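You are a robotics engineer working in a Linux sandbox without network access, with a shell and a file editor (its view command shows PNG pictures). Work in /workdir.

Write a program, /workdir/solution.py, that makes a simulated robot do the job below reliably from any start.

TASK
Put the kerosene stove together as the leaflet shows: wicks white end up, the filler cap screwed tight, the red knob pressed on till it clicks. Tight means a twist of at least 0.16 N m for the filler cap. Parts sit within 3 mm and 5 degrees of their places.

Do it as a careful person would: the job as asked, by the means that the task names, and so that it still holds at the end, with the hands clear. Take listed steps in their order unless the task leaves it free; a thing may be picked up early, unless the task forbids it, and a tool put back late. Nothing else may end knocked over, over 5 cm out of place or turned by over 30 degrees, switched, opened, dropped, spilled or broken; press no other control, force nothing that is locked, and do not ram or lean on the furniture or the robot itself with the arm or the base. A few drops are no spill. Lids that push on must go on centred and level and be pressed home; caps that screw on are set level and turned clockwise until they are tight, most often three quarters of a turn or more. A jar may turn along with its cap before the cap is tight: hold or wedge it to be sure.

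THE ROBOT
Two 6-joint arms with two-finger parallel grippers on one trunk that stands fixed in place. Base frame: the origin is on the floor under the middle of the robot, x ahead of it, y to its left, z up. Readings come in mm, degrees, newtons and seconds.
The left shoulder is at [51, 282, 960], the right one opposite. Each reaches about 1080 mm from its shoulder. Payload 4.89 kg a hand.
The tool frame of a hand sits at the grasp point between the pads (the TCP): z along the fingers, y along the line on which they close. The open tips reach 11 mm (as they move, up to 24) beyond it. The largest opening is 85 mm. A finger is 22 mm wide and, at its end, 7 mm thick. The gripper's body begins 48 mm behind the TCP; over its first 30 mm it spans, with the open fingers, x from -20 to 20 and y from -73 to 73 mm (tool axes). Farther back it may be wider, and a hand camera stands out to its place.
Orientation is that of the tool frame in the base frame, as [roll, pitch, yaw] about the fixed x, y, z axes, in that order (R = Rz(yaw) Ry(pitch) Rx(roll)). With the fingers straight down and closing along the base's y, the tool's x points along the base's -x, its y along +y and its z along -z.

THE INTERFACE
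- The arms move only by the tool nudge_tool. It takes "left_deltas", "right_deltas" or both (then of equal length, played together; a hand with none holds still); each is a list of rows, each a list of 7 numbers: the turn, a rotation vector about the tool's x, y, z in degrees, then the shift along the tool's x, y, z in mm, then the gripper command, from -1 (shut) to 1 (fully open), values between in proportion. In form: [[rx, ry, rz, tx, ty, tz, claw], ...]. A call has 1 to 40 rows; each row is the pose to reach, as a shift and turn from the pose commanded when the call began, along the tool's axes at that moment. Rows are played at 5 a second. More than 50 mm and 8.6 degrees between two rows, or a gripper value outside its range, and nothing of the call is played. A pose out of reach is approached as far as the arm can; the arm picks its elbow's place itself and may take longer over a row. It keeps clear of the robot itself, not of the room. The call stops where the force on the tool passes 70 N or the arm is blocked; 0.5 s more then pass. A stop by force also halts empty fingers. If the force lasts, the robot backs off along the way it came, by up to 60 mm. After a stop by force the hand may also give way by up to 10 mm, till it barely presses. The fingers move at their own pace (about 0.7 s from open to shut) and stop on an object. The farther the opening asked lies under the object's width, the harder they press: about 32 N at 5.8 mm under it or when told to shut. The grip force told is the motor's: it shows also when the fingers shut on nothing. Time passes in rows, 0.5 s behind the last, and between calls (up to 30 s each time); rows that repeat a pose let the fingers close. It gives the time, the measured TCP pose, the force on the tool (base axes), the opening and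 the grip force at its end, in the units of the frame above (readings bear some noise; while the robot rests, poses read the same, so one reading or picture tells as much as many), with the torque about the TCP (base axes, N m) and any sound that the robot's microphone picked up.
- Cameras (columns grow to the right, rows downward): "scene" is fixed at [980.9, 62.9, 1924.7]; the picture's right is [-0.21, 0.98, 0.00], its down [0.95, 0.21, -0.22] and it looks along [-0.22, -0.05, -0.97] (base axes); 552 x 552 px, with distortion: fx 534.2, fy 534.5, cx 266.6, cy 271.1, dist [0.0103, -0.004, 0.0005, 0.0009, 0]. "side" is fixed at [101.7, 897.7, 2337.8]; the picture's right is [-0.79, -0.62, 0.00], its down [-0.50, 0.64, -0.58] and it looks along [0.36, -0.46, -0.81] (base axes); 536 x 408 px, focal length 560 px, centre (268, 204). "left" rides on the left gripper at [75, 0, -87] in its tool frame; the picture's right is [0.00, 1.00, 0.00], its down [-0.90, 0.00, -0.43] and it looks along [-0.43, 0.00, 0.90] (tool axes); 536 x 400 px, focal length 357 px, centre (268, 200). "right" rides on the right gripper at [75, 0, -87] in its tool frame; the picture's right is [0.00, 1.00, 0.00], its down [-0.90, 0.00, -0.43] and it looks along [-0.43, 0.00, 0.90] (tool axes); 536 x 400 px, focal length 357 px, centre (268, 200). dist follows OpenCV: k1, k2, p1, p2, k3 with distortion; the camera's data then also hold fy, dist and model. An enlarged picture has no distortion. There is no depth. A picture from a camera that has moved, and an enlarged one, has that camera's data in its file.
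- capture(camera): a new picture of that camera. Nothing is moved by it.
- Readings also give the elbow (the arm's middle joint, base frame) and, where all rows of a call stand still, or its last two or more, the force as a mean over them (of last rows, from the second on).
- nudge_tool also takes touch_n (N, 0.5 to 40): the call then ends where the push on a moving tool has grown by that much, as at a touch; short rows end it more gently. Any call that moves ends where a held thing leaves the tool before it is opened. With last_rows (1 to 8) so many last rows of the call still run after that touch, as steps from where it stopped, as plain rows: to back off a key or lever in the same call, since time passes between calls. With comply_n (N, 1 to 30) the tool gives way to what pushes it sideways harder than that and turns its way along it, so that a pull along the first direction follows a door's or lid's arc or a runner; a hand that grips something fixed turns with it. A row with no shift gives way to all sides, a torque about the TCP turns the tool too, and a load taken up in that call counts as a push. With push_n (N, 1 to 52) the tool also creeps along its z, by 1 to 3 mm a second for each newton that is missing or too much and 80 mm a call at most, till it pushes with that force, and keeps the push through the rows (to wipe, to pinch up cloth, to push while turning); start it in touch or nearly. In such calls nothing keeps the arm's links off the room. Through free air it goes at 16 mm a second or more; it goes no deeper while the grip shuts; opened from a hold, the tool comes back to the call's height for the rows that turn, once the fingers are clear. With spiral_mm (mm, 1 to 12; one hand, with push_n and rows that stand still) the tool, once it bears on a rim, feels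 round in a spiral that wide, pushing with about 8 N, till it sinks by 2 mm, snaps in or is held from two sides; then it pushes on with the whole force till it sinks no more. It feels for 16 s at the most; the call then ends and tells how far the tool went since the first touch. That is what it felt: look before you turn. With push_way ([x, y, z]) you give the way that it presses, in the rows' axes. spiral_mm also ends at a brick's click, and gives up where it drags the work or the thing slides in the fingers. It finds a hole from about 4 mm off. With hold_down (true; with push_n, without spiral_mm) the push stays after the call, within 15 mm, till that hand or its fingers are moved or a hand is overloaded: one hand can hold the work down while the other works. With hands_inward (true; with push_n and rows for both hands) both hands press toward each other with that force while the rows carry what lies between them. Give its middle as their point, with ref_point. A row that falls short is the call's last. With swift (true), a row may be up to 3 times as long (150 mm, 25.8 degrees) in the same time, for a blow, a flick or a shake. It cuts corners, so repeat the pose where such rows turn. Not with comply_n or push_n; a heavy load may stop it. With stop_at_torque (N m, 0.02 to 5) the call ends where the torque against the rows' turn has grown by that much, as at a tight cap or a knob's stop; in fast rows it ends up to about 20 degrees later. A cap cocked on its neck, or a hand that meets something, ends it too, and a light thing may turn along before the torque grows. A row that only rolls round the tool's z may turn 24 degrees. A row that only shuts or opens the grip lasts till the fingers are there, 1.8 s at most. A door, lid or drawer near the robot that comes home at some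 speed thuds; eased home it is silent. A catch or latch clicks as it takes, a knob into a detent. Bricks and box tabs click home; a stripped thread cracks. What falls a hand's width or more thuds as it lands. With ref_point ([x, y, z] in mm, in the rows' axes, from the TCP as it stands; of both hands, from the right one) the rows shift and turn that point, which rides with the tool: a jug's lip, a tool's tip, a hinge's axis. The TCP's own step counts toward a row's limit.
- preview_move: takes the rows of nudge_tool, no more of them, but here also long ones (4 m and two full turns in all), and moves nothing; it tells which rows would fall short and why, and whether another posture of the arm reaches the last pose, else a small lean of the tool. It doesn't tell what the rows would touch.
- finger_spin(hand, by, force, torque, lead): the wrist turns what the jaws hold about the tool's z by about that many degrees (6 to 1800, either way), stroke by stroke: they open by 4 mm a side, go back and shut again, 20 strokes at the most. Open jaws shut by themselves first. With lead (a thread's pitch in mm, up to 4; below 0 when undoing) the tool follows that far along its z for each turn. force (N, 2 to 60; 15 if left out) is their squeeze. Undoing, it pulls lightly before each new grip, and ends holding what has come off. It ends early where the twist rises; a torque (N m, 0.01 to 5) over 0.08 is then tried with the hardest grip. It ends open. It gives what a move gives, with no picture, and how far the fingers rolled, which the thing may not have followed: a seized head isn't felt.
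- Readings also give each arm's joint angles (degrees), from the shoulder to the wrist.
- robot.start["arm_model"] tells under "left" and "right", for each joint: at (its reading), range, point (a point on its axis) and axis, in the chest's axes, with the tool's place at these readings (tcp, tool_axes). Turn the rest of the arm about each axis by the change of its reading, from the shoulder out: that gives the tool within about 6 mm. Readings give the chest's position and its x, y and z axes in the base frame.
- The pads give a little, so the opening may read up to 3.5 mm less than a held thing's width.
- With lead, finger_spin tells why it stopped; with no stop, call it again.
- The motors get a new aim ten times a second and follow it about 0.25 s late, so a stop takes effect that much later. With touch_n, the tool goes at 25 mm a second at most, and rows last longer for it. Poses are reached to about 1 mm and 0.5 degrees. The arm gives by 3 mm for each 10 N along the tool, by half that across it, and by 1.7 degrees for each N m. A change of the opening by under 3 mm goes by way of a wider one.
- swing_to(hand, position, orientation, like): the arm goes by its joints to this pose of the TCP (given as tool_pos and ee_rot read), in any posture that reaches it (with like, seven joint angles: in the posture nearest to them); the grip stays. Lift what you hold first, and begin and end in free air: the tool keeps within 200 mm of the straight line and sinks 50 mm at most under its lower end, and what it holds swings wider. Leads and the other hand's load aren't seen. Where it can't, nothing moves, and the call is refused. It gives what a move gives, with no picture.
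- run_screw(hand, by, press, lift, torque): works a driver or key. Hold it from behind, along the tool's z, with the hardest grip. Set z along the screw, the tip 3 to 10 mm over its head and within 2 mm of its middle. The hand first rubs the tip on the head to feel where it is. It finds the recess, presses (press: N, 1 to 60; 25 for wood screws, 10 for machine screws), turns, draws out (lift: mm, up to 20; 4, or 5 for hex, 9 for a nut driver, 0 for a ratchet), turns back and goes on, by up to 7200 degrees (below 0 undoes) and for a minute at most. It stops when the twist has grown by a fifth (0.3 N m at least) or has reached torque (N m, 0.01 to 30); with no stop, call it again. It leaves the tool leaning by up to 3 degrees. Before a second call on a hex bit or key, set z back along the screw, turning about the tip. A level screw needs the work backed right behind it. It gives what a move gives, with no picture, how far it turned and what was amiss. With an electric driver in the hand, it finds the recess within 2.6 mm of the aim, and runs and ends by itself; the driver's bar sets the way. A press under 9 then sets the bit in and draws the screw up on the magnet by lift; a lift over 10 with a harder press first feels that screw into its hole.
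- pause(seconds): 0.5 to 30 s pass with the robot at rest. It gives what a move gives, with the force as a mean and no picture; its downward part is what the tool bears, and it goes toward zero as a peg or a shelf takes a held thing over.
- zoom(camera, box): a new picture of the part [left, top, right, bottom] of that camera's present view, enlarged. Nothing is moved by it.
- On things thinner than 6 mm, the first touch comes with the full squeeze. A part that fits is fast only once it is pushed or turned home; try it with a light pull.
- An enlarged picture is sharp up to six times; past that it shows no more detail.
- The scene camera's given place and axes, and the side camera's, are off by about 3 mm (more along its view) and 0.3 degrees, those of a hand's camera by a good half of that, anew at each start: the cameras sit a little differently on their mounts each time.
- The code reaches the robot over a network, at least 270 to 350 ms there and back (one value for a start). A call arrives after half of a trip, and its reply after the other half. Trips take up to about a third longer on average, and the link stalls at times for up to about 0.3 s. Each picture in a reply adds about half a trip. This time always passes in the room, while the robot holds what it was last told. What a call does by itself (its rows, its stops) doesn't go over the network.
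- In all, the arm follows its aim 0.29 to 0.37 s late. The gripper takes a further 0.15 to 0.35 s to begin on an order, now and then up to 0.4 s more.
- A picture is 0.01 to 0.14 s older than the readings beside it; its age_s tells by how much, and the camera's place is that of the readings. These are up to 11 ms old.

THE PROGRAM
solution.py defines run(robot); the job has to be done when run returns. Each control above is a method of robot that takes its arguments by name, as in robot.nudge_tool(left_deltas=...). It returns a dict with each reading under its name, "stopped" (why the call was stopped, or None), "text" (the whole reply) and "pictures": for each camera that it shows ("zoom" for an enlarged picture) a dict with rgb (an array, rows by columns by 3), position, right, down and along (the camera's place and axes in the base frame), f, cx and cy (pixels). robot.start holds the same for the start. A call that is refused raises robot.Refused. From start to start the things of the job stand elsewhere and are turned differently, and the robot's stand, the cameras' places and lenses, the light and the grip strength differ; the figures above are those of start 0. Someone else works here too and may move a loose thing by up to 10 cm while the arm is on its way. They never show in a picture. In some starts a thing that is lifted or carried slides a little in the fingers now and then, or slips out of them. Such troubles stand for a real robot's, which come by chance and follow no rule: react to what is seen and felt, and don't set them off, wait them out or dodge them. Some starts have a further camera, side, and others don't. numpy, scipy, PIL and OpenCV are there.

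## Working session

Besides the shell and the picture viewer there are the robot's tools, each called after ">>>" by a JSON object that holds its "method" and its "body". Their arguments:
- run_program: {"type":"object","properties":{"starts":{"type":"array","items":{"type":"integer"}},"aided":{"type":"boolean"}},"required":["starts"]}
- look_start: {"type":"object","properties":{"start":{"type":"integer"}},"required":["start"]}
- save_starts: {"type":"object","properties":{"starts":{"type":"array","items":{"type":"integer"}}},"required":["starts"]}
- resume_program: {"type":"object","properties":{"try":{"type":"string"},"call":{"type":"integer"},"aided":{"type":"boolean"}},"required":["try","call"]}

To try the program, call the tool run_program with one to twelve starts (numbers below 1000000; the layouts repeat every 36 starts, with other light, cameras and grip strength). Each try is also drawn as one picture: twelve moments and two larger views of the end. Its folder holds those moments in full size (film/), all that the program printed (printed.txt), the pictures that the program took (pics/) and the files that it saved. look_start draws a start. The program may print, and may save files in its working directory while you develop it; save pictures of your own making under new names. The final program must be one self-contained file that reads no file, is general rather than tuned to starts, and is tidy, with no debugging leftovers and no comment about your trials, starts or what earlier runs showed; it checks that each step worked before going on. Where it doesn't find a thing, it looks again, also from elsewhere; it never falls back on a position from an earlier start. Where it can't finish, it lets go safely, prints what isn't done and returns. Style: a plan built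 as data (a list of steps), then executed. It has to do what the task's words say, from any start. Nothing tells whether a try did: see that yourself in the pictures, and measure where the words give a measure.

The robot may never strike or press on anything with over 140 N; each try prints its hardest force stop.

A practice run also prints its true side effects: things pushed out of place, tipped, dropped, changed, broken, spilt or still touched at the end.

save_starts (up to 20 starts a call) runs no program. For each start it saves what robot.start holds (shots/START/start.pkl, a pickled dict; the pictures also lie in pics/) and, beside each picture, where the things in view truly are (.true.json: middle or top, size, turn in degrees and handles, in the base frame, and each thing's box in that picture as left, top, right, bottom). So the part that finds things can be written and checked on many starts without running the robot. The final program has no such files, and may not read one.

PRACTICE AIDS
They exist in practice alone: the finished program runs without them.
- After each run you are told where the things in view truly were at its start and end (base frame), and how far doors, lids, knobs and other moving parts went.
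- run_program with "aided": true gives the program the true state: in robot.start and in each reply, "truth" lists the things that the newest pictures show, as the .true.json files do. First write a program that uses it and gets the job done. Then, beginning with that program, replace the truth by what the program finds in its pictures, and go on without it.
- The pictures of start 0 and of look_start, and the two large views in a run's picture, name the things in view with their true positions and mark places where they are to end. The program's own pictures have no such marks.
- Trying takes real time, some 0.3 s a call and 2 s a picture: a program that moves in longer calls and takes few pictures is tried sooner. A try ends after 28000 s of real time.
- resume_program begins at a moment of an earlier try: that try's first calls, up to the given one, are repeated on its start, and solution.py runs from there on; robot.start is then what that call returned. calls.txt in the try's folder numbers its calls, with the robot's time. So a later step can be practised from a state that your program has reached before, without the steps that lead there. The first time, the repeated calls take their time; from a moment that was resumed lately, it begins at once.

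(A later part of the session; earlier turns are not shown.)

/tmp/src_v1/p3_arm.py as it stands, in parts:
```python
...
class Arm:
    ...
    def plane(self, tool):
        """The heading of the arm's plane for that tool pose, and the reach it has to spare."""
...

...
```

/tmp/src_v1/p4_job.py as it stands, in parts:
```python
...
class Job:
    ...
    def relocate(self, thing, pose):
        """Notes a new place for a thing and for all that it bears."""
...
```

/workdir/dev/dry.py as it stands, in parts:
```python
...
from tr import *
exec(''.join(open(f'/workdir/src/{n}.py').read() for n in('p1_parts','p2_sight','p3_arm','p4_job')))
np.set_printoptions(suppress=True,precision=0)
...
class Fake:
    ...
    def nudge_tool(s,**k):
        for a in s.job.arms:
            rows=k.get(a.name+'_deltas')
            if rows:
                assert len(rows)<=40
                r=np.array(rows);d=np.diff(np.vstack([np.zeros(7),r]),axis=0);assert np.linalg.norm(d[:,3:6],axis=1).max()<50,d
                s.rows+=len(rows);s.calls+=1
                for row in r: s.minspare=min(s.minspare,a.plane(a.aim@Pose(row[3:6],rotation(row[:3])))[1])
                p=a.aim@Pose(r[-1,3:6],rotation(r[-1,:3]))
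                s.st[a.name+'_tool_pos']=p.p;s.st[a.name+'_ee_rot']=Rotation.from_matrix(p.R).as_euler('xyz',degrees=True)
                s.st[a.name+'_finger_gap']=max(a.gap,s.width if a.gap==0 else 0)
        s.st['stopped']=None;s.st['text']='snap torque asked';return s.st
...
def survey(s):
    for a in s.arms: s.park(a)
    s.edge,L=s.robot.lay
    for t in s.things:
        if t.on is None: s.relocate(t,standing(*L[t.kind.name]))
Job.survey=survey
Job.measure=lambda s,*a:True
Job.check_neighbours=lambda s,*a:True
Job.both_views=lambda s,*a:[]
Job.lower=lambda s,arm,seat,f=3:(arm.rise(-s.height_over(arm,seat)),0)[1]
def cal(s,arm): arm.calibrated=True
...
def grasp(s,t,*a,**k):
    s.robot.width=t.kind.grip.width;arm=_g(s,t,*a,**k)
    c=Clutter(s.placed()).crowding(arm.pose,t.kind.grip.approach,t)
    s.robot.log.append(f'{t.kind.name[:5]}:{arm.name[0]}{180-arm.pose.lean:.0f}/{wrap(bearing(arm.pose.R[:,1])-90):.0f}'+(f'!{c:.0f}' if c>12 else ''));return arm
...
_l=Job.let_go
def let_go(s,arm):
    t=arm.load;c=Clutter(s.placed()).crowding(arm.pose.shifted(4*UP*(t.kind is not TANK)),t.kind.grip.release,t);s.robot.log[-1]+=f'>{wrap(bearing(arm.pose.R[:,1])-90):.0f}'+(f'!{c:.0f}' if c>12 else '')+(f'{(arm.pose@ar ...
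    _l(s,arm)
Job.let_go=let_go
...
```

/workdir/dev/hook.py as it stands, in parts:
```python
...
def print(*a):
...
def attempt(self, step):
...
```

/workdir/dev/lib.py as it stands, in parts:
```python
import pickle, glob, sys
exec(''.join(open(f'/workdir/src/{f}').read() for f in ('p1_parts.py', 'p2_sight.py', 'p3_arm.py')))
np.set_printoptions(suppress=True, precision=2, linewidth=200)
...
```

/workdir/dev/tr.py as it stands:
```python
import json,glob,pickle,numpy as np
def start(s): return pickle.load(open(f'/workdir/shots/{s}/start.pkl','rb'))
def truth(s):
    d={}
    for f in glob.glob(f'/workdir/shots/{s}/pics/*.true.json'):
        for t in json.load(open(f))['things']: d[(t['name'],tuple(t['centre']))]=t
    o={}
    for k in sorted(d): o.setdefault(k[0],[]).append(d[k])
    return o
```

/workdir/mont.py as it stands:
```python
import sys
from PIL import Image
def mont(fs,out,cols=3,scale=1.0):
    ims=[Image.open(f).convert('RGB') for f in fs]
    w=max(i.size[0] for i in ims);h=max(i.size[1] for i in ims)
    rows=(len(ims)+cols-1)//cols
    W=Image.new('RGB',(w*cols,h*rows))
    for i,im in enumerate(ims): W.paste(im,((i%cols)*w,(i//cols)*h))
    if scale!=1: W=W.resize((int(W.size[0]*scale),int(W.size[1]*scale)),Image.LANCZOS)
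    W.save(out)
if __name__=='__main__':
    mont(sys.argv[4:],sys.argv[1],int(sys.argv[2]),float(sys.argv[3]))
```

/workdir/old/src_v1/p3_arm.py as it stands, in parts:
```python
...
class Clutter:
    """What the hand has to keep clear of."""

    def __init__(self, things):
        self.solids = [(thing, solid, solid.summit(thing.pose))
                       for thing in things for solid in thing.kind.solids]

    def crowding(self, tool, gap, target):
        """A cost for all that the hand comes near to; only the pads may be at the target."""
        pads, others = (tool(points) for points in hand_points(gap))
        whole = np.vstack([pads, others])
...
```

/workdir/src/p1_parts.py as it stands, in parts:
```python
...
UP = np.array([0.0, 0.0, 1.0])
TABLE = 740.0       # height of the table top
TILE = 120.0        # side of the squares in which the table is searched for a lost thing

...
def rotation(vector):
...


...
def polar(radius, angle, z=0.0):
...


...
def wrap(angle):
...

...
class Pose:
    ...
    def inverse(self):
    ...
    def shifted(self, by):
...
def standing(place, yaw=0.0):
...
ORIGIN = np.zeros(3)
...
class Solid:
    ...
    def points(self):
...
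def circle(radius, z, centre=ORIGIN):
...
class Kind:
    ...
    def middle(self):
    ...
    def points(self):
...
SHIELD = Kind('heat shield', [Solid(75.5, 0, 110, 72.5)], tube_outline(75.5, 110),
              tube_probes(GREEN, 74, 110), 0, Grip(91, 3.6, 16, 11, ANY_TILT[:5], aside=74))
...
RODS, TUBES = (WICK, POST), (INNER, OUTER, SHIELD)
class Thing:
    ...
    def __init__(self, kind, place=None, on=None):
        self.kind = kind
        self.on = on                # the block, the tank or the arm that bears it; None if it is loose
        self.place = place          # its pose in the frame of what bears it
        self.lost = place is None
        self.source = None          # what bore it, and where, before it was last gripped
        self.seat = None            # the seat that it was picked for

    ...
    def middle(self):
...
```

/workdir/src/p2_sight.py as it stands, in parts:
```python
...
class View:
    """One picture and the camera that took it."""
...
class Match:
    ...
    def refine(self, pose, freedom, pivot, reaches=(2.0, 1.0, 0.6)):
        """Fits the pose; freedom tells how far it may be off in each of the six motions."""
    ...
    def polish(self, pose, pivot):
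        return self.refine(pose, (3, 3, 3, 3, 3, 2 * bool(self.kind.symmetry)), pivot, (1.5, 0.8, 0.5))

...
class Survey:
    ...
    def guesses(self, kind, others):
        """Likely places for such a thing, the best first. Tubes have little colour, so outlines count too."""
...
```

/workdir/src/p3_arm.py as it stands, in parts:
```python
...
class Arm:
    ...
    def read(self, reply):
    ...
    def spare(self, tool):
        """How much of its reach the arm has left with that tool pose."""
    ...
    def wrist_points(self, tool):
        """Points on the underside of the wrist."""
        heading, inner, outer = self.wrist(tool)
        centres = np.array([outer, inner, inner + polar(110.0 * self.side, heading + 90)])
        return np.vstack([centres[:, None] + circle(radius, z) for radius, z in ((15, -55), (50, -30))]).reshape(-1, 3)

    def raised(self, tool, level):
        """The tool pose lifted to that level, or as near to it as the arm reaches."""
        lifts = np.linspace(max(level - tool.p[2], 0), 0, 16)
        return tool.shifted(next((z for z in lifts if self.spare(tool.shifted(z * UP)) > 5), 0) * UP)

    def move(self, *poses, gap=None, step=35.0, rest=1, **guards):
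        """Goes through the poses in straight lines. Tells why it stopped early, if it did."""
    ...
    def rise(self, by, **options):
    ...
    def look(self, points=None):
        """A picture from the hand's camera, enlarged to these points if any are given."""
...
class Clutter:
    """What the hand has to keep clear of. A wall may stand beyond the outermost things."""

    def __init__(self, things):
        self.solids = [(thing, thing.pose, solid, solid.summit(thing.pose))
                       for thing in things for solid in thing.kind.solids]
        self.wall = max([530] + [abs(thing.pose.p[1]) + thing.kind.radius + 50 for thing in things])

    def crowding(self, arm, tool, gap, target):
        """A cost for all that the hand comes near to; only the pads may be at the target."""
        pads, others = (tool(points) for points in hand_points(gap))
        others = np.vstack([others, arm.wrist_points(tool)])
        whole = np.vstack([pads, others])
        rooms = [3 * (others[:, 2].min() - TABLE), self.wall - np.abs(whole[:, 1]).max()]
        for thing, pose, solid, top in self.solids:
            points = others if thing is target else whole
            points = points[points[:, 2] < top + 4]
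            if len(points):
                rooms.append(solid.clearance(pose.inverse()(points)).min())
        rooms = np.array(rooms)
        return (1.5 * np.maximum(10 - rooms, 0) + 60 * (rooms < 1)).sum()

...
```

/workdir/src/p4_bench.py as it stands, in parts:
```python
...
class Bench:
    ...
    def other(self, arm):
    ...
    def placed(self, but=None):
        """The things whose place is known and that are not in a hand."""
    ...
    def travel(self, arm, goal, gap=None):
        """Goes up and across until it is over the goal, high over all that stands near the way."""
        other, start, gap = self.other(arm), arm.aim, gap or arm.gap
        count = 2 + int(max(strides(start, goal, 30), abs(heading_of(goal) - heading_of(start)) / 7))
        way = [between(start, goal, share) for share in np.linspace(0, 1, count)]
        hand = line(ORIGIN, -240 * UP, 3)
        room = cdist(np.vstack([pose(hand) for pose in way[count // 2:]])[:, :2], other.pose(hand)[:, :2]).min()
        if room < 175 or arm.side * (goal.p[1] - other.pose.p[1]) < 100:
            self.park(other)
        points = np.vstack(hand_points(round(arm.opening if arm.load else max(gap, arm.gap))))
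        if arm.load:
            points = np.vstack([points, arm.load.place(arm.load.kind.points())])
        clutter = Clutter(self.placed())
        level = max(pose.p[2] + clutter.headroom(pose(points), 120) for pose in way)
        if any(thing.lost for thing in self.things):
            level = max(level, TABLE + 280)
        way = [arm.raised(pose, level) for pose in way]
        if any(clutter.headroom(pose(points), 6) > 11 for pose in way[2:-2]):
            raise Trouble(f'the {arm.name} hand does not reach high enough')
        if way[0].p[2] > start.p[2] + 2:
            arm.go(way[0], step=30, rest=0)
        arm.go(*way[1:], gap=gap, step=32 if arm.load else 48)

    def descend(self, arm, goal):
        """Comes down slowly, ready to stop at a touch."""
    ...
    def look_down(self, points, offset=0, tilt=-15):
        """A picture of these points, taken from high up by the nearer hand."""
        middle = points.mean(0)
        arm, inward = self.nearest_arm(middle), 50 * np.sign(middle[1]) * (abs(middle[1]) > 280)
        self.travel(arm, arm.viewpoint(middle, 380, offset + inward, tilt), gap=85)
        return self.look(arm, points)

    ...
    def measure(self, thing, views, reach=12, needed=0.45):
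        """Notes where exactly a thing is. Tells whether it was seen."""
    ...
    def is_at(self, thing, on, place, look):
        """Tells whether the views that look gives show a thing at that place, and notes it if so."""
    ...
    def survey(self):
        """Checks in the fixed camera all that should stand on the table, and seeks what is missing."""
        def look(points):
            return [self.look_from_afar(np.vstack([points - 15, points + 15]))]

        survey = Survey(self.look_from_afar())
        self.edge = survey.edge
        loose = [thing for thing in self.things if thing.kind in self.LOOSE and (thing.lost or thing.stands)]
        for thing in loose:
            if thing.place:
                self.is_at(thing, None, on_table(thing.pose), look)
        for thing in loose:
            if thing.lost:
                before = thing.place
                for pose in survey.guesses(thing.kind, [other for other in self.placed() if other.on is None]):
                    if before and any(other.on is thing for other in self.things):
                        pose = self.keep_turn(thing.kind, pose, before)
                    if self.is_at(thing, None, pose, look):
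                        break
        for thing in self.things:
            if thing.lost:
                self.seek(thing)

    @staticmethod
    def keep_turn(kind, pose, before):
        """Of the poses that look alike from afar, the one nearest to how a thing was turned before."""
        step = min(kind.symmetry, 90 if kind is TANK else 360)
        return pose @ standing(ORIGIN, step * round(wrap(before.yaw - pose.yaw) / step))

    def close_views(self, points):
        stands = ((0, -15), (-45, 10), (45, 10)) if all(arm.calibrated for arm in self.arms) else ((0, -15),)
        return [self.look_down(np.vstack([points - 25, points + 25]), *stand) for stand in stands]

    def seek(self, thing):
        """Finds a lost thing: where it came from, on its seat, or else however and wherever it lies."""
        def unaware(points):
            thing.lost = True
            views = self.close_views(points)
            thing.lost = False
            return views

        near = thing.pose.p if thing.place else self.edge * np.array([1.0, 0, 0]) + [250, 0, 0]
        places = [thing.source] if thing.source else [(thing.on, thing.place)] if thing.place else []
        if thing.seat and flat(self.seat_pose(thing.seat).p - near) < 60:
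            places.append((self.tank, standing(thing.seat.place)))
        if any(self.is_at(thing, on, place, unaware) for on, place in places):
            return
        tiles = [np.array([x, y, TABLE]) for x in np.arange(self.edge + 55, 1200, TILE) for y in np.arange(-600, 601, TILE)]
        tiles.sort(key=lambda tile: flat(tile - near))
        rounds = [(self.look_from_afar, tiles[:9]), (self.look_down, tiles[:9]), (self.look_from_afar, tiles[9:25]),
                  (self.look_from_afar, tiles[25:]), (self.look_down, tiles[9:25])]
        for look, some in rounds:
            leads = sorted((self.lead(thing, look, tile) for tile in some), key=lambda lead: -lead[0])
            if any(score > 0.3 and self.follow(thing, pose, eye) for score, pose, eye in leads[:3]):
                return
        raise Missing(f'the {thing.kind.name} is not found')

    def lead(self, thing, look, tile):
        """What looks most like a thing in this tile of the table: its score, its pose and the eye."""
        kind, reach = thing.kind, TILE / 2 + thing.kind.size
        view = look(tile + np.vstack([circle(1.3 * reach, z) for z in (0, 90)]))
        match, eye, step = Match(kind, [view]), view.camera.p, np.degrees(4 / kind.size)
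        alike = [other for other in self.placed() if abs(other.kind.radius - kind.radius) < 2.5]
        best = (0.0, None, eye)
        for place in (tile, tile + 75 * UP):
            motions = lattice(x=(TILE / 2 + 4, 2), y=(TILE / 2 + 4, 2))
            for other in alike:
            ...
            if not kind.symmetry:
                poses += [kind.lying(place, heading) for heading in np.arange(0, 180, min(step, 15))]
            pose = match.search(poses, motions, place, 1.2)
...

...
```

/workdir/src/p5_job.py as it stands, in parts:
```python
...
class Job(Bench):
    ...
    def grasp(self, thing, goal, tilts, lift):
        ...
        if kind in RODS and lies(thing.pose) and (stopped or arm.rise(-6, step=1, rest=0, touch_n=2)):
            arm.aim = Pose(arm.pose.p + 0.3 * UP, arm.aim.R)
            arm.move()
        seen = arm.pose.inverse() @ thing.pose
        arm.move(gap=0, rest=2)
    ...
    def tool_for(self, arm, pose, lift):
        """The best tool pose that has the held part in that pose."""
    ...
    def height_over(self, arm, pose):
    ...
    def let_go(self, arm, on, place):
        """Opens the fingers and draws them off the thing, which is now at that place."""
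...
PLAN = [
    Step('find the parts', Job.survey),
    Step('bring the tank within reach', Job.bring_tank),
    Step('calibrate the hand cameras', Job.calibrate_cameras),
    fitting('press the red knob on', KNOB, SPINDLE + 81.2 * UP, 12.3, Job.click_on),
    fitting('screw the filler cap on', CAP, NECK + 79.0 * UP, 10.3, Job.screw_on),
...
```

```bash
        """Down until the held part bears on something. Tells how high over that pose it is then."""
        if not arm.rise(-self.height_over(arm, pose) - 9, step=1.5, rest=0, touch_n=force):
            raise Trouble(f'the {arm.load.kind.name} meets nothing to stand on')
        return self.height_over(arm, pose)

    def enter(self, arm, pose, rest=2.5):
        """Lowers the held part into or onto its fit, feeling round for it if it stands on the rim."""
        if any(self.lower(arm, pose, 4) < rest for _ in range(2)):
            return True
        arm.move(rest=3, push_n=8, spiral_mm=4, push_way=[float(v) for v in arm.aim.R.T @ -UP])
        return self.lower(arm, pose, 4) < rest

    def let_go(self, arm, on, place):
        """Opens the fingers and draws them off the thing, which is now at that place."""
        thing = arm.release()
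        thing.on, thing.place, grip = on, place, thing.kind.grip
        arm.aim = Pose(arm.pose.p, arm.aim.R)
        arm.move(gap=grip.release, rest=2)
        arm.go(arm.aim.shifted((thing.kind.height - grip.tips + 25) * way_off(thing.pose)), step=12)

    def set_down(self, arm):
        """Sets the held thing on the table under it."""
        arm.rise(TABLE - arm.load.pose.p[2] - 8, step=3, rest=0, touch_n=3)
        self.let_go(arm, None, on_table(arm.load.pose))

    def put(self, arm, on, place):
        """Carries the held part to a place and leaves it there."""
        thing, pose = arm.load, on.pose @ place if on else place
        above = (30 if on else 12) * UP
        self.travel(arm, self.tool_for(arm, pose, 10).shifted(above))
        self.measure(thing, [self.look(arm, thing.points())])
        self.descend(arm, self.tool_for(arm, pose, 10).shifted(above))
        if on and thing.kind in RODS:
            self.enter(arm, pose)
        else:
            self.lower(arm, pose)
        self.let_go(arm, on, place)

    def free_places(self, thing):
        """The places for a thing that leave room for the fingers; if it stands, those it can be slid to."""
        radius, start = thing.kind.size, on_table(thing.pose).p
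        places = start + lattice(x=(200, 8), y=(200, 8))[:, :3] * (1 if thing.stands else 2)
        free = places[:, 0] > min(self.edge + radius + 8, start[0] - 1 if thing.stands else np.inf)
        free &= np.abs(places[:, 1]) < max(abs(start[1]) + 1, 480 - radius)
        ways = start + np.linspace(0, 1, 12)[:, None, None] * (places - start)
        for other in self.placed(but=thing):
            if other.on is None and thing.stands:
                now = other.room(start) - 1
                free &= other.room(places) > min(radius + 32, now)
                free &= (other.room(ways) > min(radius + 12, now)).all(0)
            elif other.on is None:
                free &= other.room(places) > radius + 20
        return places[free]

    def rearrange(self, thing):
        """Takes a part that is too far, too crowded or lies too awkwardly for its grip to a better place."""
        kind, places = thing.kind, self.free_places(thing)
        base = self.nearest_arm(thing.pose.p).base
        room = np.min([other.room(places) for other in self.placed(but=thing) if other.on is None], 0)
        cost = (np.maximum(flat(places - base), 880) + 0.3 * flat(places - thing.pose.p)
                - np.minimum(room - kind.size, 70))
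        for place in places[np.argsort(cost)[:200:40]]:
            goals = [standing(place, thing.pose.yaw)] if kind not in RODS else []
            if not thing.stands and not kind.symmetry:
                goals += [kind.lying(place, heading) for heading in (150, -150, 120, -120)]
            for goal in goals:
                lift = 10 if thing.stands else 60
                if self.plan_grasp(thing, goal, ALL_TILTS, lift):
                    arm = self.grasp(thing, goal, ALL_TILTS, lift)
                    arm.go(arm.aim.shifted(10 * UP), step=6, rest=0)
                    self.put(arm, None, goal)
                    return
        raise Trouble(f'there is no way to grip the {kind.name}')

    def bring_tank(self):
        """Moves and turns the tank, if need be, so that both hands reach it well."""
        def strain(places):
            return sum(np.maximum(flat(places - arm.base) - 865, 0) ** 2 for arm in self.arms) ** 0.5

        def neck_reach(pose):
            return min(flat(pose(NECK) - arm.base) for arm in self.arms)

        if not any(arm.calibrated for arm in self.arms):
            self.calibrate(self.nearest_arm(self.tank.pose.p))
        capped = any(thing.kind is CAP and thing.on is self.tank for thing in self.things)
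        for _ in range(3):
            pose, places = self.tank.pose, self.free_places(self.tank)
            place = places[(strain(places) + 0.1 * flat(places - pose.p)).argmin()]
            if strain(pose.p) - strain(place) < 20 or strain(pose.p) < 35:
                place = pose.p
            goals = [standing(place, pose.yaw + turn) for turn in sorted(range(-170, 180, 10), key=abs)]
            goal = next((goal for goal in goals if capped or neck_reach(goal) < 875), goals[0])
            if goal is goals[0] and place is pose.p:
                return
            if not self.plan_grasp(self.tank, goal, TANK.grip.tilts, 10):
                goal = goals[0] if place is not pose.p else pose.towards(goal, 0.5)
            self.slide_tank(goal)

    def slide_tank(self, goal):
        """Carries the tank to another place, just clear of the table."""
        arm = self.grasp(self.tank, goal, TANK.grip.tilts, 10)
        end = (goal @ self.tank.pose.inverse() @ arm.aim).shifted(12 * UP)
        arm.go(arm.aim.shifted(12 * UP), step=3)
        arm.go(end, step=8)
        arm.rise(-12, step=2)
        self.let_go(arm, None, goal)
        self.confirm(self.tank, [self.look(arm)])

    # -- fitting a part

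    def hover_heights(self, seat):
        """The heights over its seat at which a held part is lined up."""
        if seat.kind in (OUTER, SHIELD):
            inside = self.seat_pose(seat)(np.vstack([circle(r, 0) for r in (1, 25, seat.kind.radius - 5)]))
            return [Clutter(self.placed()).headroom(inside, 2), seat.entry + 9]
        return [seat.entry + 12]

    def pick(self, seat):
        """Takes up a part for this seat. Gives the arm that holds it."""
        kind, goal = seat.kind, self.seat_pose(seat)
        stock = ([thing for thing in self.things if thing.seat is seat]
                 or [thing for thing in self.things if thing.kind is kind and thing.seat is None])
        stock.sort(key=lambda thing: thing.pose.p[0] + 0.3 * abs(thing.pose.p[1]))
        level = goal.p[2] + max(self.hover_heights(seat)[0], 50)
        for _ in range(3):
            for thing in stock:
                if self.plan_grasp(thing, goal, kind.grip.tilts, level - thing.pose.p[2]):
                    arm = self.grasp(thing, goal, kind.grip.tilts, level - thing.pose.p[2])
                    thing.seat = seat
                    self.draw_out(arm)
                    return arm
            self.rearrange(stock[0])
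        raise Trouble(f'there is no way to grip the {kind.name}')

    def both_views(self, arm, thing):
        """Pictures of a part and its seat from the working hand and from the side, agreeing on the tank."""
        seat = thing.seat
        points = np.vstack([thing.points(), self.seat_pose(seat)(circle(32, seat.entry))])
        own, side = (self.match(self.tank, [self.look(each, points)]) for each in (arm, self.other(arm)))
        tank = own.refine(self.tank.pose, (1, 1, 0, 0, 0, 0.2), self.tank.pose.p, (1.5, 0.8))
        if own.support(tank) > 0.5:
            self.tank.place = tank
        elif own.extent(tank) > 60:
            self.confirm(self.tank, own.views + side.views)
        seen = side.refine(self.tank.pose, (1, 1, 0.5, 0, 0, 0), self.tank.pose.p, (1.5, 0.8))
        if side.support(seen) > 0.5:
            side.views[0].told = side.views[0].told.shifted(self.tank.pose.p - seen.p)
        return own.views + side.views

    def tool_over(self, arm, height):
        """The tool pose near the present one that has the held part upright and that high over its seat."""
        thing = arm.load
        frames, hold = equals(thing.kind, self.seat_pose(thing.seat)), thing.place.inverse()
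        if thing.kind.symmetry:
            tool = min((frame @ hold for frame in frames), key=lambda tool: -np.trace(tool.R.T @ arm.pose.R))
        else:
            tool = standing(frames[0].p, thing.pose.yaw) @ hold
        return tool.shifted(height * UP)

    def align(self, arm, height):
        """Brings the held part, as the cameras see it, straight over its seat."""
        thing, seat = arm.load, arm.load.seat

        def askew():
            part, goal = thing.pose, self.seat_pose(seat)
            twist = abs(wrap(4 * (part.yaw - goal.yaw))) / 2 if seat.kind.symmetry else 0
            return max(flat(part.p - goal.p), 0.6 * part.lean, twist)

        for _ in range(4):
            self.confirm(thing, self.both_views(arm, thing))
            error = askew()
            for _ in range(3):
                if askew() > (0.55 if height < seat.entry + 20 else 1.5):
                    arm.correct(self.tool_over(arm, height))
            if error < 3:
                return
        raise Trouble(f'the {thing.kind.name} does not stay still in the hand')

    def rest_on(self, arm, pose):
        return any(self.lower(arm, pose, force) < 2 for force in (3, 2))

    def click_on(self, arm, pose):
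        """Presses the knob down its spindle until it snaps."""
        self.lower(arm, pose)
        for _ in range(12):
            if arm.hears('snap', 'click'):
                return True
            if arm.force[2] > 22:
                break
            arm.rise(-2.5, step=2.5, rest=1)
        return False

    def screw_on(self, arm, pose):
        """Sets the cap on its neck and turns it until it is tight. A cap that binds early is undone."""
        if not self.enter(arm, pose, 7.5):
            return False
        tight = any(arm.spin(720, torque=0.25) for _ in range(4))
        if tight and self.height_over(arm, pose) < 2.8:
            return True
        arm.spin(-1440)
        arm.move(gap=0, rest=2)
        return False

    def mount(self, arm):
        """Carries the held part to its seat, brings it home there and lets it go."""
        seat = arm.load.seat
        heights = self.hover_heights(seat)
        self.travel(arm, self.tool_for(arm, self.seat_pose(seat), heights[0]).shifted(heights[0] * UP))
        self.watch(self.other(arm))
        for height in heights:
            self.descend(arm, self.tool_over(arm, height))
            self.align(arm, height)
        for _ in range(4):
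            if seat.fasten(self, arm, self.seat_pose(seat)):
                self.let_go(arm, self.tank, standing(seat.place))
                return
            arm.aim = Pose(arm.pose.p, arm.aim.R)
            arm.rise(heights[-1] - self.height_over(arm, self.seat_pose(seat)), step=4)
            self.align(arm, heights[-1])
        raise Trouble(f'the {seat.kind.name} does not go onto its seat')

    def sits(self, arm, thing):
        """Whether a part is seen to sit in its place."""
        seen = self.measure(thing, self.both_views(arm, thing))
        return seen and np.linalg.norm(thing.place.p - thing.seat.place) < 2.5 and thing.pose.lean < 3.5

    def fit(self, seat):
        """Takes a part, sets it on its seat, and checks that it sits there."""
        for thing in self.things:
            if thing.seat is seat and flat(thing.pose.p - self.seat_pose(seat).p) < 5 and thing.pose.lean < 10:
                arm = self.nearest_arm(thing.pose.p)
                thing.note(thing.pose, self.tank)
                self.travel(arm, arm.viewpoint(thing.pose.p, 170 + seat.kind.height, 0, 10), gap=85)
                self.watch(self.other(arm))
                if self.sits(arm, thing):
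                    return
        arm = self.pick(seat)
        thing = arm.load
        self.mount(arm)
        if not self.sits(arm, thing):
            raise Trouble(f'the {seat.kind.name} does not sit right')


@dataclass(frozen=True)
class Step:
    title: str
    action: Callable
    arguments: tuple = ()


def fitting(title, *seat):
    return Step(title, Job.fit, (Seat(*seat),))


PLAN = [
    Step('find the parts', Job.survey),
    Step('bring the tank within reach', Job.bring_tank),
    Step('calibrate the hand cameras', Job.calibrate_cameras),
    fitting('press the red knob on', KNOB, SPINDLE + 81.2 * UP, 12.3, Job.click_on),
    fitting('screw the filler cap on', CAP, NECK + 79.0 * UP, 10.3, Job.screw_on),
    Step('bring the tank within reach', Job.bring_tank),
    *(fitting(f'put wick {k + 1} in', WICK, hole + 85 * UP, 15.3, Job.enter) for k, hole in enumerate(WICK_HOLES)),
    fitting('set the inner chimney on', INNER, 100.3 * UP, 7.7, Job.rest_on),
    fitting('set the flame spreader on', SPREADER, 167.3 * UP, 8.0, Job.rest_on),
    fitting('set the outer chimney on', OUTER, 85.0 * UP, 15.3, Job.rest_on),
    fitting('set the heat shield on', SHIELD, 75.3 * UP, 10.0, Job.rest_on),
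    *(fitting(f'put post {k + 1} in', POST, socket + 75.3 * UP, 30.0, Job.enter) for k, socket in enumerate(SOCKETS)),
    fitting('lay the pan support on', RING, 211.0 * UP, 10.0, Job.rest_on),
    Step('take the hands away', Job.clear_hands),
]


def run(robot):
    job = Job(robot)
    for index, step in enumerate(PLAN):
        if not job.attempt(step):
            job.give_up()
            print('Not done: ' + '; '.join(rest.title for rest in PLAN[index:]))
            return
    print('The stove is put together.')
EOF
python - <<'EOF'
p='/workdir/src/p3_arm.py'; s=open(p).read()
s=s.replace('''    def correct(self, target):''','''    def spin(self, by, **options):
        """Turns what is held along a thread. Tells whether the torque asked for was reached."""
        self.reply = self.read(self.robot.finger_spin(hand=self.name, by=by, force=20, lead=1.5 * np.sign(by).item(),
                                                      **options))
        self.aim, self.gap = self.pose, self.opening
        return 'torque asked' in self.reply['text']

    def hears(self, *sounds):
        return any(sound in self.reply['text'] for sound in sounds)

    def correct(self, target):''')
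open(p,'w').write(s)
EOF
cat > build.sh <<'EOF'
#!/bin/bash
cd /workdir; cat src/p[1-5]_*.py > solution.py
[ "$1" = final ] || cat dev/hook.py $2 >> solution.py
python -c "import ast;ast.parse(open('solution.py').read())" && wc -l solution.py
EOF
python - <<'EOF'
p='/workdir/dev/hook.py'; s=open(p).read()
s=s.replace("for t in CTX['job'].things if t.pose]","for t in (CTX['job'].things if 'job' in CTX else []) if t.known]")
a=s.index('_find = Survey.find'); b=s.index('def wrapm')
s=s[:a]+'''_guesses = Survey.guesses
def guesses(self, kind, others):
    r = _guesses(self, kind, others); print(f'   survey {kind.name}', [p.p[:2].astype(int).tolist() for p in r]); return r
Survey.guesses = guesses
'''+s[b:]
s=s.replace("hold', r.hold.p))","hold', t.place.p))")
s=s.replace("    arm = next((a for a in self.arms if a.load is thing), None); b = arm and arm.hold\n","    arm = thing.held; b = thing.place\n")
s=s.replace("d = arm.hold(pv) - b(pv); w = rotation_vector(arm.hold.R @ b.R.T)","d = thing.place(pv) - b(pv); w = rotation_vector(thing.place.R @ b.R.T)")
s=s.replace("_measure = Job.measure","""wrapm('lead', lambda j, r, t, look, tile: print('  LEAD', len(LOG) - 1, tile[:2], f'{r[0]:.2f}', r[1] and _f(r[1])))
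wrapm('seek', lambda j, r, t: print('found', t.kind.name, 'on', t.on and t.on.kind.name, _f(t.pose)))
wrapm('put', lambda j, r, arm, on, place: print('put on', on and on.kind.name, _f(place)))
_measure = Job.measure""")
s=s.replace("    CTX['step'] = step.title; CTX['job'] = self\n","    CTX['step'] = step.title; CTX['job'] = self\n")
open(p,'w').write(s)
EOF
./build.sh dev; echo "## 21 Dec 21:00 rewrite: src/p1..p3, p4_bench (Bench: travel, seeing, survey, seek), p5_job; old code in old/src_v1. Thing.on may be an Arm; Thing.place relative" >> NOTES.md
```

```text
1819 solution.py
```

```bash
cd /workdir && cat > dev/ed.py <<'EOF'
"""usage: from ed import *; with ed('p4') as e: e(old, new)"""
import glob
class ed:
    def __init__(s, n): s.p = glob.glob(f'/workdir/src/{n}*.py')[0] if not n.endswith('.py') else n; s.s = open(s.p).read()
    def __enter__(s): return s
    def __exit__(s, t, *a):
        if t is None: open(s.p, 'w').write(s.s)
    def __call__(s, a, b):
        assert s.s.count(a) == 1, (s.s.count(a), a); s.s = s.s.replace(a, b)
    def span(s, a, b, new):
        i = s.s.index(a); j = s.s.index(b, i) if b else len(s.s); s.s = s.s[:i] + new + s.s[j:]
EOF
cd dev && python - <<'EOF'
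from ed import *
with ed('p4') as e:
    e("        if room < 175 or arm.side * (goal.p[1] - other.pose.p[1]) < 100:","        if not other.load and (room < 175 or arm.side * (goal.p[1] - other.pose.p[1]) < 100):")
    e.span("        loose = [thing for thing in self.things if thing.kind in self.LOOSE","    def close_views",'''        loose = [thing for thing in self.things if thing.kind in self.LOOSE and (thing.lost or thing.stands)]
        for thing in loose:
            if not thing.lost:
                self.is_at(thing, None, thing.place, look)
        for thing in loose:
            others = [other for other in self.placed() if other.on is None]
            for pose in survey.guesses(thing.kind, others) if thing.lost else ():
                if self.is_at(thing, None, self.as_before(thing, pose), look):
                    break
        for thing in self.things:
            if thing.lost:
                self.seek(thing)

    def as_before(self, thing, pose):
        """A pose found from afar, turned as the thing was before where its looks do not tell."""
        if thing.place is None:
            return pose
        if any(other.kind is SHIELD and other.on is thing for other in self.things):
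            return standing(pose.p, thing.place.yaw)
        if thing.kind.symmetry == 180 and abs(wrap(pose.yaw - thing.place.yaw)) > 90:
            return pose @ standing(ORIGIN, 180)
        return pose

''')
    e("        places = [thing.source] if thing.source else [(thing.on, thing.place)] if thing.place else []\n",
      "        places = [(on, place) for on, place in (thing.source, (thing.on, thing.place)) if place]\n")
    e("np.degrees(4 / kind.size)\n","np.clip(np.degrees(4 / kind.size), 3, 15)\n")
    e("np.arange(0, 180, min(step, 15))","np.arange(0, 180, step)")
    e("self.edge * np.array([1.0, 0, 0]) + [250, 0, 0]","np.array([self.edge + 250, 0, TABLE])")
with ed('p1') as e:
    e("        self.source = None          # what","        self.source = None, None    # what")
with ed('p2') as e:
    e("        return self.refine(pose, (3, 3, 3, 3, 3, 2 * bool(self.kind.symmetry)), pivot, (1.5, 0.8, 0.5))",
      "        turn = 2 if self.kind.symmetry or pose.lean > 20 else 0\n        return self.refine(pose, (3, 3, 3, 3, 3, turn), pivot, (1.5, 0.8, 0.5))")
with ed('p5') as e:
    e('''            arm.aim = Pose(arm.pose.p + 0.3 * UP, arm.aim.R)
            arm.move()
''','''            arm.rise(arm.force[2] / 3)
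''')
    e("self.height_over(arm, pose) < 2.8","self.height_over(arm, pose) < 1.5")
    e("if kind not in RODS else []","if kind not in RODS or thing.stands else []")
    e('''        self.travel(arm, self.tool_for(arm, pose, 10).shifted(above))
        self.measure(thing, [self.look(arm, thing.points())])
        self.descend(arm, self.tool_for(arm, pose, 10).shifted(above))
''','''        tool = self.tool_for(arm, pose, 10).shifted(above)
        goal = tool @ thing.place
        self.travel(arm, tool)
        self.measure(thing, [self.look(arm, thing.points())])
        self.descend(arm, goal @ thing.place.inverse())
''')
with ed('/workdir/dev/dry.py') as e:
    e("for n in('p1_parts','p2_sight','p3_arm','p4_job')","for n in('p1_parts','p2_sight','p3_arm','p4_bench','p5_job')")
    e("a.plane(a.aim@Pose(row[3:6],rotation(row[:3])))[1])","a.spare(a.aim@Pose(row[3:6],rotation(row[:3]))))")
    e("        if t.on is None: s.relocate(t,standing(*L[t.kind.name]))","        if t.on is None: t.place=standing(*L[t.kind.name]);t.lost=False")
    e("Job.measure=lambda s,*a:True","Job.measure=lambda s,*a,**k:True\nMatch.extent=lambda s,p:99\nArm.spin=lambda s,*a,**k:True")
    e("Job.lower=lambda s,arm,seat,f=3:(arm.rise(-s.height_over(arm,seat)),0)[1]","Job.lower=lambda s,arm,pose,f=3:(arm.rise(-s.height_over(arm,pose)),0)[1]")
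    e("crowding(arm.pose,t.kind.grip.approach,t)","crowding(arm,arm.pose,t.kind.grip.approach,t)")
    e("def let_go(s,arm):","def let_go(s,arm,*a):")
    e("crowding(arm.pose.shifted","crowding(arm,arm.pose.shifted")
    e("{(arm.pose@arm.hold).p[:2]}","{t.pose.p[:2]}")
    e("    _l(s,arm)","    _l(s,arm,*a)")
EOF
sed -i "s/for f in ('p1_parts.py', 'p2_sight.py', 'p3_arm.py')/for f in ('p1_parts.py', 'p2_sight.py', 'p3_arm.py', 'p4_bench.py', 'p5_job.py')/" lib.py
(python dry.py "range(0,10)" > /tmp/d1.txt 2>&1 &  python dry.py "range(10,20)" > /tmp/d2.txt 2>&1; wait); sleep 20; cat /tmp/d1.txt /tmp/d2.txt | cut -c1-420
```

```text
Traceback (most recent call last):
  File "/workdir/dev/dry.py", line 57, in <module>
    for st in PLAN: getattr(j,st.action.__name__)(*st.arguments)
                    ~~~~~~~~~~~~~~~~~~~~~~~~~~~~~^^^^^^^^^^^^^^^
  File "<string>", line 1698, in fit
  File "<string>", line 1588, in pick
  File "<string>", line 1398, in plan_grasp
  File "<string>", line 1045, in best_tool
  File "<string>", line 1012, in crowding
  File "<string>", line 852, in wrist_points
ValueError: all the input array dimensions except for the concatenation axis must match exactly, but along dimension 1, the array at index 0 has size 45 and the array at index 1 has size 64
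Traceback (most recent call last):
  File "/workdir/dev/dry.py", line 57, in <module>
    for st in PLAN: getattr(j,st.action.__name__)(*st.arguments)
                    ~~~~~~~~~~~~~~~~~~~~~~~~~~~~~^^^^^^^^^^^^^^^
  File "<string>", line 1698, in fit
  File "<string>", line 1588, in pick
  File "<string>", line 1398, in plan_grasp
  File "<string>", line 1045, in best_tool
  File "<string>", line 1012, in crowding
  File "<string>", line 852, in wrist_points
ValueError: all the input array dimensions except for the concatenation axis must match exactly, but along dimension 1, the array at index 0 has size 45 and the array at index 1 has size 64
```

```bash
cd /workdir/dev && python - <<'EOF'
from ed import *
with ed('p3') as e:
    e.span("        centres = np.array([outer, inner,","    def raised",'''        underside = np.vstack([circle(15, -55)[::5], circle(50, -30)[::4]])
        return np.vstack([centre + underside for centre in (outer, inner, inner + polar(110 * self.side, heading + 90))])

''')
EOF
(python dry.py "range(0,10)" > /tmp/d1.txt 2>&1 &  python dry.py "range(10,20)" > /tmp/d2.txt 2>&1; wait); cat /tmp/d1.txt /tmp/d2.txt | cut -c1-420
```

```text
0 red k:r15/-60>27 fille:l0/-20>-73 tank:l0/-13>-13[815.   1.] inner:r0/-10>17 flame:r8/0>17 outer:r8/20>27!13 heat :r8/-20>17 post:l0/-3>-23 post:l22/7>-23 post:l15/7>-13 post:l15/47>-13 pan s:l15/0>-3 | rows 1874 calls 236 pics 57 spare 5 25s
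1 tank:r8/20>40[868. -58.] red k:r0/-10>10 fille:l0/-20>-50 tank:r0/20>20[804. -18.] inner:r8/-10>20 flame:r15/-50!172>20 outer:r29/0!114>20!20 heat :r0/-30>10 post:l8/-13>-30 post:l29/-3>-20 post:l8/-3>-10 post:l0/7>-20 pan s:l0/30>20 | rows 1900 calls 238 pics 61 spare 5 32s
2 tank:l8/-17>-17[820.  -6.] red k:r0/-10>23 fille:l0/-40>-67 inner:r15/-60>23 flame:r8/0>23 outer:r29/-50!92>13!20 heat :r15/0>13 post:l8/-0>-27 post:l29/-0>-27 post:l15/10>-17 post:l15/20>-17 pan s:l15/9>3 | rows 1830 calls 233 pics 58 spare 6 25s
3 tank:r8/14>14[808. -10.] red k:r15/-20>24 fille:r0/10>-46 inner:r15/-50!133>24 flame:r0/0>24 outer:r8/-10!179>24!13 heat :r15/0>24 post:l0/-6>-16 post:l0/-6>-16 post:l8/4>-26 post:l22/4>-26 pan s:l0/9>-66 | rows 1857 calls 229 pics 58 spare 5 26s
4 tank:l0/-20>-20[807.  12.] red k:r22/-70!84>20 fille:l0/-10>-40 inner:r0/-10>20 flame:r8/0>20 outer:r15/-10!77>20!18 heat :r8/-20>20 post:l8/-6>-30 post:l22/-6>-20 post:l0/4>-10 post:l0/4>-20 pan s:l0/24>-60 | rows 1855 calls 232 pics 59 spare 6 24s
5 red k:r0/0>27 fille:l0/-20>-63 tank:l0/-13>-13[763.  80.] inner:r0/-10>27 flame:r8/0>27 outer:r29/-10>27!20 heat :r0/10>-3 post:l0/3>-23 post:l8/13>-23 post:l0/13>-13 post:l15/33>-13 pan s:l0/18>-3 | rows 1953 calls 237 pics 58 spare 6 25s
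6 tank:l15/-20>-20[812.   2.] red k:r0/-50>20 fille:l0/-10>-70 inner:r8/-10>20 flame:r8/10>20 outer:r22/-20>20!18 heat :r8/-20>20 post:l0/8>-30 post:l22/8>-20 post:l15/18>-10 post:l22/38>-20 pan s:l15/-3>-0 | rows 1872 calls 233 pics 59 spare 6 29s
7 tank:l0/-16>-16[827.  88.] red k:r0/-10>24 fille:l0/0>-66 tank:l0/-16>-16[779. 104.] inner:r8/0>24 flame:r8/0>24 outer:r15/-10>24!18 heat :r8/0>14 post:l0/-6>-16 post:l8/4>-16 post:l0/4>-6 post:l0/14>-6 pan s:l0/21>-6 | rows 2039 calls 255 pics 62 spare 5 19s
8 tank:l8/-10>30[800.  53.] red k:r0/-10>30 fille:l0/-20>20 inner:r8/0>20 flame:r8/-10>20 outer:r15/0>20!18 heat :r22/0>20 post:l0/14>-20 post:l8/14>-20 post:l15/24>-20 post:l15/34>-10 pan s:l0/-3>-50 | rows 2027 calls 241 pics 59 spare 5 17s
9 red k:r0/-10>30 fille:l0/-10>-70 tank:l0/-10>-10[755. 102.] inner:r8/0>30 flame:r8/0>30 outer:r8/-10>20!13 heat :r8/-10>20 post:l0/3>-20 post:l8/3>-20 post:l0/13>-10 post:l0/13>-10 pan s:l0/-15>0 | rows 1869 calls 235 pics 59 spare 6 19s
10 red k:r8/-10>21 fille:l0/-20>-79 tank:r0/21>21[800. -24.] inner:r0/-10>21 flame:r0/0>21 outer:r8/0!156>21!13 heat :r8/-10>11 post:l0/-10>-29 post:l22/-10>-29 post:l15/-0>-19 post:l0/0>-19 pan s:l0/12>-9 | rows 1810 calls 231 pics 59 spare 5 26s
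11 tank:l8/-20>-10[901.  49.] red k:r0/-10>20 fille:l0/-20>-60 tank:l8/-20>-20[797.  81.] inner:r8/0>30 flame:l0/-30>-20 outer:r22/0>30!18 heat :r29/-10>20!13 post:l0/-6>-20 post:l15/4>-20 post:l0/4>-10 post:l8/24>-10 pan s:l8/-12>10 | rows 2002 calls 250 pics 60 spare 5 28s
12 tank:l8/-14>-14[799.  25.] red k:r0/0>26 fille:l0/-10>-64 inner:r15/-50>26 flame:r8/0>26 outer:r15/-10>16!18 heat :r0/-10>-4 post:l0/7>-24 post:l22/7>-24 post:l8/27>-14 post:l15/57>-14 pan s:l15/27>6 | rows 1958 calls 240 pics 58 spare 5 21s
13 tank:r8/17>17[849.  60.] red k:r29/-10>17 fille:r0/20>67 tank:l0/-13>-13[793.  36.] inner:r15/-60>27 flame:r8/0>27 outer:r15/-10!89>27!18 heat :r15/-10>17 post:l8/-3>-13 post:l0/-3>-13 post:l0/7>-23 post:l15/7>-23 pan s:l8/15>-3 | rows 1935 calls 244 pics 59 spare 5 21s
14 tank:l15/-20>0[887. -19.] red k:r0/-10>20 fille:l0/-20>-50 tank:r8/20>20[791.  53.] inner:r22/-50>20 flame:r8/0>20 outer:r15/-10>30!18 heat :r22/-10>20 post:l0/-3>-20 post:l15/7>-20 post:l8/37>-10 post:l22/47>-20 pan s:l8/3>-70 | rows 2031 calls 248 pics 61 spare 6 24s
15 tank:l8/-17>33[808.   9.] red k:r0/-10>23 fille:l0/-10>33 inner:r0/10>23 flame:r8/0>23 outer:r57/-10>-10 outer:r8/-10>13!13 heat :r8/-20>13 post:l0/7>-27 post:l15/7>-27 post:l22/17>-17 post:l15/57>-17 pan s:l0/21>-37 | rows 1969 calls 249 pics 59 spare 6 31s
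16 tank:l8/-13>-13[848.  40.] red k:r0/-10>27 fille:l0/-20>-73 tank:l0/-13>-13[776.  56.] inner:r22/-50!96>27 flame:r8/-10>27 outer:r57/-10>-30 outer:r8/-10>27!13 heat :r8/0>17 post:l0/0>-23 post:l15/0>-23 post:l0/10>-13 post:l8/30>-13 pan s:l0/30>-3 | rows 2024 calls 258 pics 64 spare 5 37s
17 tank:l0/-7>-7[737. 164.] red k:r0/10>33 fille:l0/40>-57 inner:r8/0>33 flame:r8/0>33 outer:r15/0>33!18 heat :r15/0>23 post:l0/6>-17 post:l0/16>-17 post:l8/16>-7 post:l15/46>-7 pan s:l0/0>3 | rows 2035 calls 244 pics 59 spare 6 20s
18 tank:r15/16>46[911. -20.] red k:r0/-50>16 fille:l0/-20>-34 inner:r22/-40!98>16 flame:r22/20>16 outer:r22/-10!112>26!18 heat :r22/-10>16 post:r15/40>16 post:l50/-0>-14 post:l22/-0>-14 post:l8/10>-24 pan s:l22/3>36 | rows 1984 calls 237 pics 58 spare 5 28s
19 red k:r22/-60!141>27 fille:l0/-20>-73 inner:r8/0>27 flame:r8/10>27 outer:r29/0>27!20 heat :r50/0>0 heat :r8/0>17 post:l0/-10>-23 post:l22/-0>-23 post:l8/-0>-13 post:l0/10>-13 pan s:l15/9>-3 | rows 1930 calls 241 pics 59 spare 5 25s
```

```bash
cd /workdir && ls shots/3/pics | head; python mont.py /tmp/v.png 4 0.75 shots/3/pics/*scene.png shots/3/pics/*side.png shots/1/pics/*scene.png shots/1/pics/*side.png shots/17/pics/*scene.png shots/17/pics/*side.png shots/19/pics/*scene.png shots/19/pics/*side.png
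```

```text
000_left.json
000_left.png
000_left.true.json
000_right.json
000_right.png
000_right.true.json
000_scene.json
000_scene.png
000_scene.true.json
000_side.json
```

View /tmp/v.png

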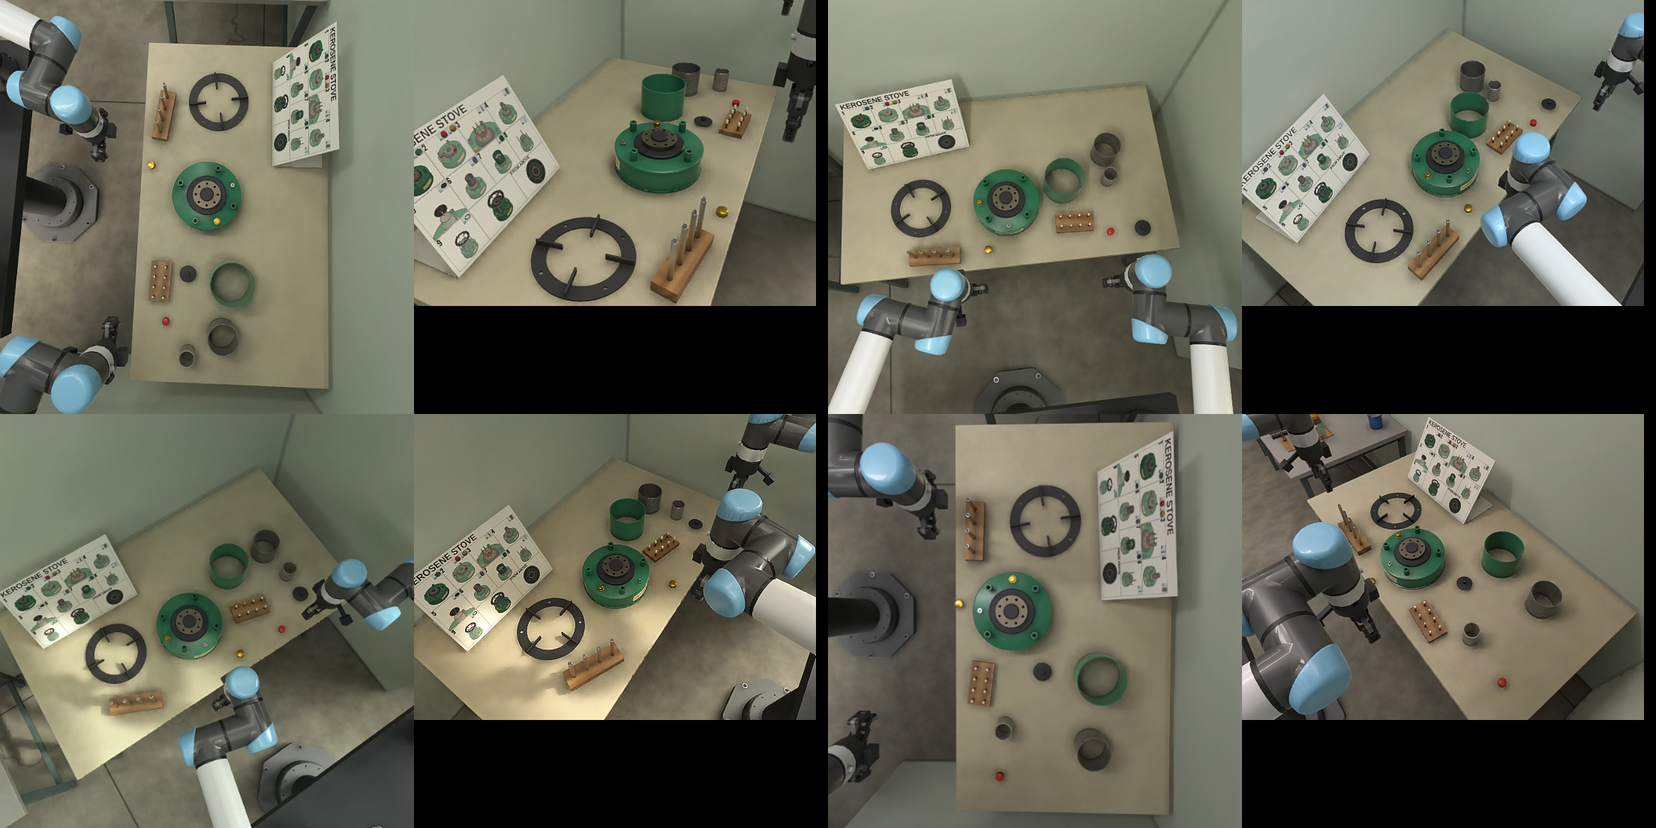

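```bash
cd /workdir/dev && cat > /tmp/w.py <<'EOF'
from lib import *
from tr import start
def ray(s,cam,px,org):
    v=View(start(s)['pictures'][cam]); u=(np.array(px)-org)/0.75
    return v.told.p, v.told.R@np.r_[(u-v.centre)/v.focal,1]
for s,a,oa,b,ob,c in ((3,(315,401),(0,0),(622,30),(414,0),(328,388)),(1,(1196,55),(828,0),(1467,18),(1242,0),(1146,85)),(17,(288,455),(0,414),(629,440),(414,414),(258,467))):
    p,d=ray(s,'scene',a,oa);q,e=ray(s,'side',b,ob)
    t=np.linalg.solve(np.array([d[:2],-e[:2]]).T,(q-p)[:2]);_,f=ray(s,'scene',c,oa)
    print(s,'room corner',(p+t[0]*d)[:2],'table corner',(p+f*(740-p[2])/f[2])[:2])
EOF
PYTHONPATH=. python /tmp/w.py
```

```text
Traceback (most recent call last):
  File "/tmp/w.py", line 1, in <module>
    from lib import *
  File "/workdir/dev/lib.py", line 2, in <module>
    exec(''.join(open(f'/workdir/src/{f}').read() for f in ('p1_parts.py', 'p2_sight.py', 'p3_arm.py', 'p4_bench.py', 'p5_job.py')))
    ~~~~^^^^^^^^^^^^^^^^^^^^^^^^^^^^^^^^^^^^^^^^^^^^^^^^^^^^^^^^^^^^^^^^^^^^^^^^^^^^^^^^^^^^^^^^^^^^^^^^^^^^^^^^^^^^^^^^^^^^^^^^^^^^
  File "<string>", line 11, in <module>
ModuleNotFoundError: No module named 'cv2'
```

```bash
cd /workdir/dev && cp /tmp/w.py w.py && python w.py
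```

```text
3 room corner [1320.35 -781.67] table corner [1340.36 -700.79]
1 room corner [1392.26 -871.78] table corner [1363.73 -701.4 ]
17 room corner [1428.02 -848.05] table corner [1311.51 -530.69]
```

```bash
cd /workdir/dev && python - <<'EOF'
from ed import *
with ed('p3') as e:
    e('''    """What the hand has to keep clear of. A wall may stand beyond the outermost things."""
''','''    """What the hand has to keep clear of."""
''')
    e("        self.wall = max([530] + [abs(thing.pose.p[1]) + thing.kind.radius + 50 for thing in things])\n","")
    e("self.wall - np.abs","SIDE_ROOM - np.abs")
with ed('p1') as e:
    e("TILE = 120.0 ","SIDE_ROOM = 750.0   # how far to either side a hand may go\nTILE = 120.0 ")
with ed('p4') as e:
    e("(abs(middle[1]) > 280)","(abs(middle[1]) > 350)")
EOF
cat > dz.py <<'EOF'

def _run(robot):
    job = Job(robot); job.attempt(PLAN[0])
    _print('lost', [t.kind.name for t in job.things if t.lost])
EOF
cd ..; ./build.sh dev dev/dz.py; cd dev; python dry.py "[1,3,4,18,19]" | cut -c1-220
```

```text
1826 solution.py
1 tank:r8/20>40[868. -58.] red k:r0/-10>10 fille:l0/-20>-50 tank:r0/20>20[804. -18.] inner:r8/-10>20 flame:r0/-20>20 outer:r29/-20>20!20 heat :r0/-30>10 post:l8/-13>-30 post:l29/-3>-20 post:l8/-3>-10 post:l0/7>-20 pan s:
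3 tank:r8/14>14[808. -10.] red k:r15/-20>24 fille:r0/10>-46 inner:r0/-20>24 flame:r0/0>24 outer:r8/-10>24!13 heat :r8/-20>14 post:l0/-6>-16 post:l0/-6>-16 post:l8/4>-26 post:l22/4>-26 pan s:l0/9>24 | rows 1861 calls 229 
4 tank:l0/-20>-20[807.  12.] red k:r0/-20>20 fille:l0/-10>-40 inner:r0/-10>20 flame:r8/0>20 outer:r15/-10>20!18 heat :r8/-20>20 post:l8/-6>-30 post:l22/-6>-20 post:l0/4>-10 post:l0/4>-20 pan s:l0/24>30 | rows 1856 calls 
18 tank:r15/16>46[911. -20.] red k:r0/-50>16 fille:l0/-20>-34 inner:r15/-20>16 flame:r22/20>16 outer:r22/-20>16!18 heat :r22/-10>16 post:r15/40>16 post:l50/-0>-14 post:l22/-0>-14 post:l8/10>-24 pan s:l22/3>36 | rows 1985
19 red k:r0/-20>27 fille:l0/-20>-73 inner:r8/0>27 flame:r8/10>27 outer:r29/-20>17!20 heat :r50/0>0 heat :r8/0>17 post:l0/-10>-23 post:l22/-0>-23 post:l8/-0>-13 post:l0/10>-13 pan s:l0/9>-3 | rows 1906 calls 239 pics 59 s
```

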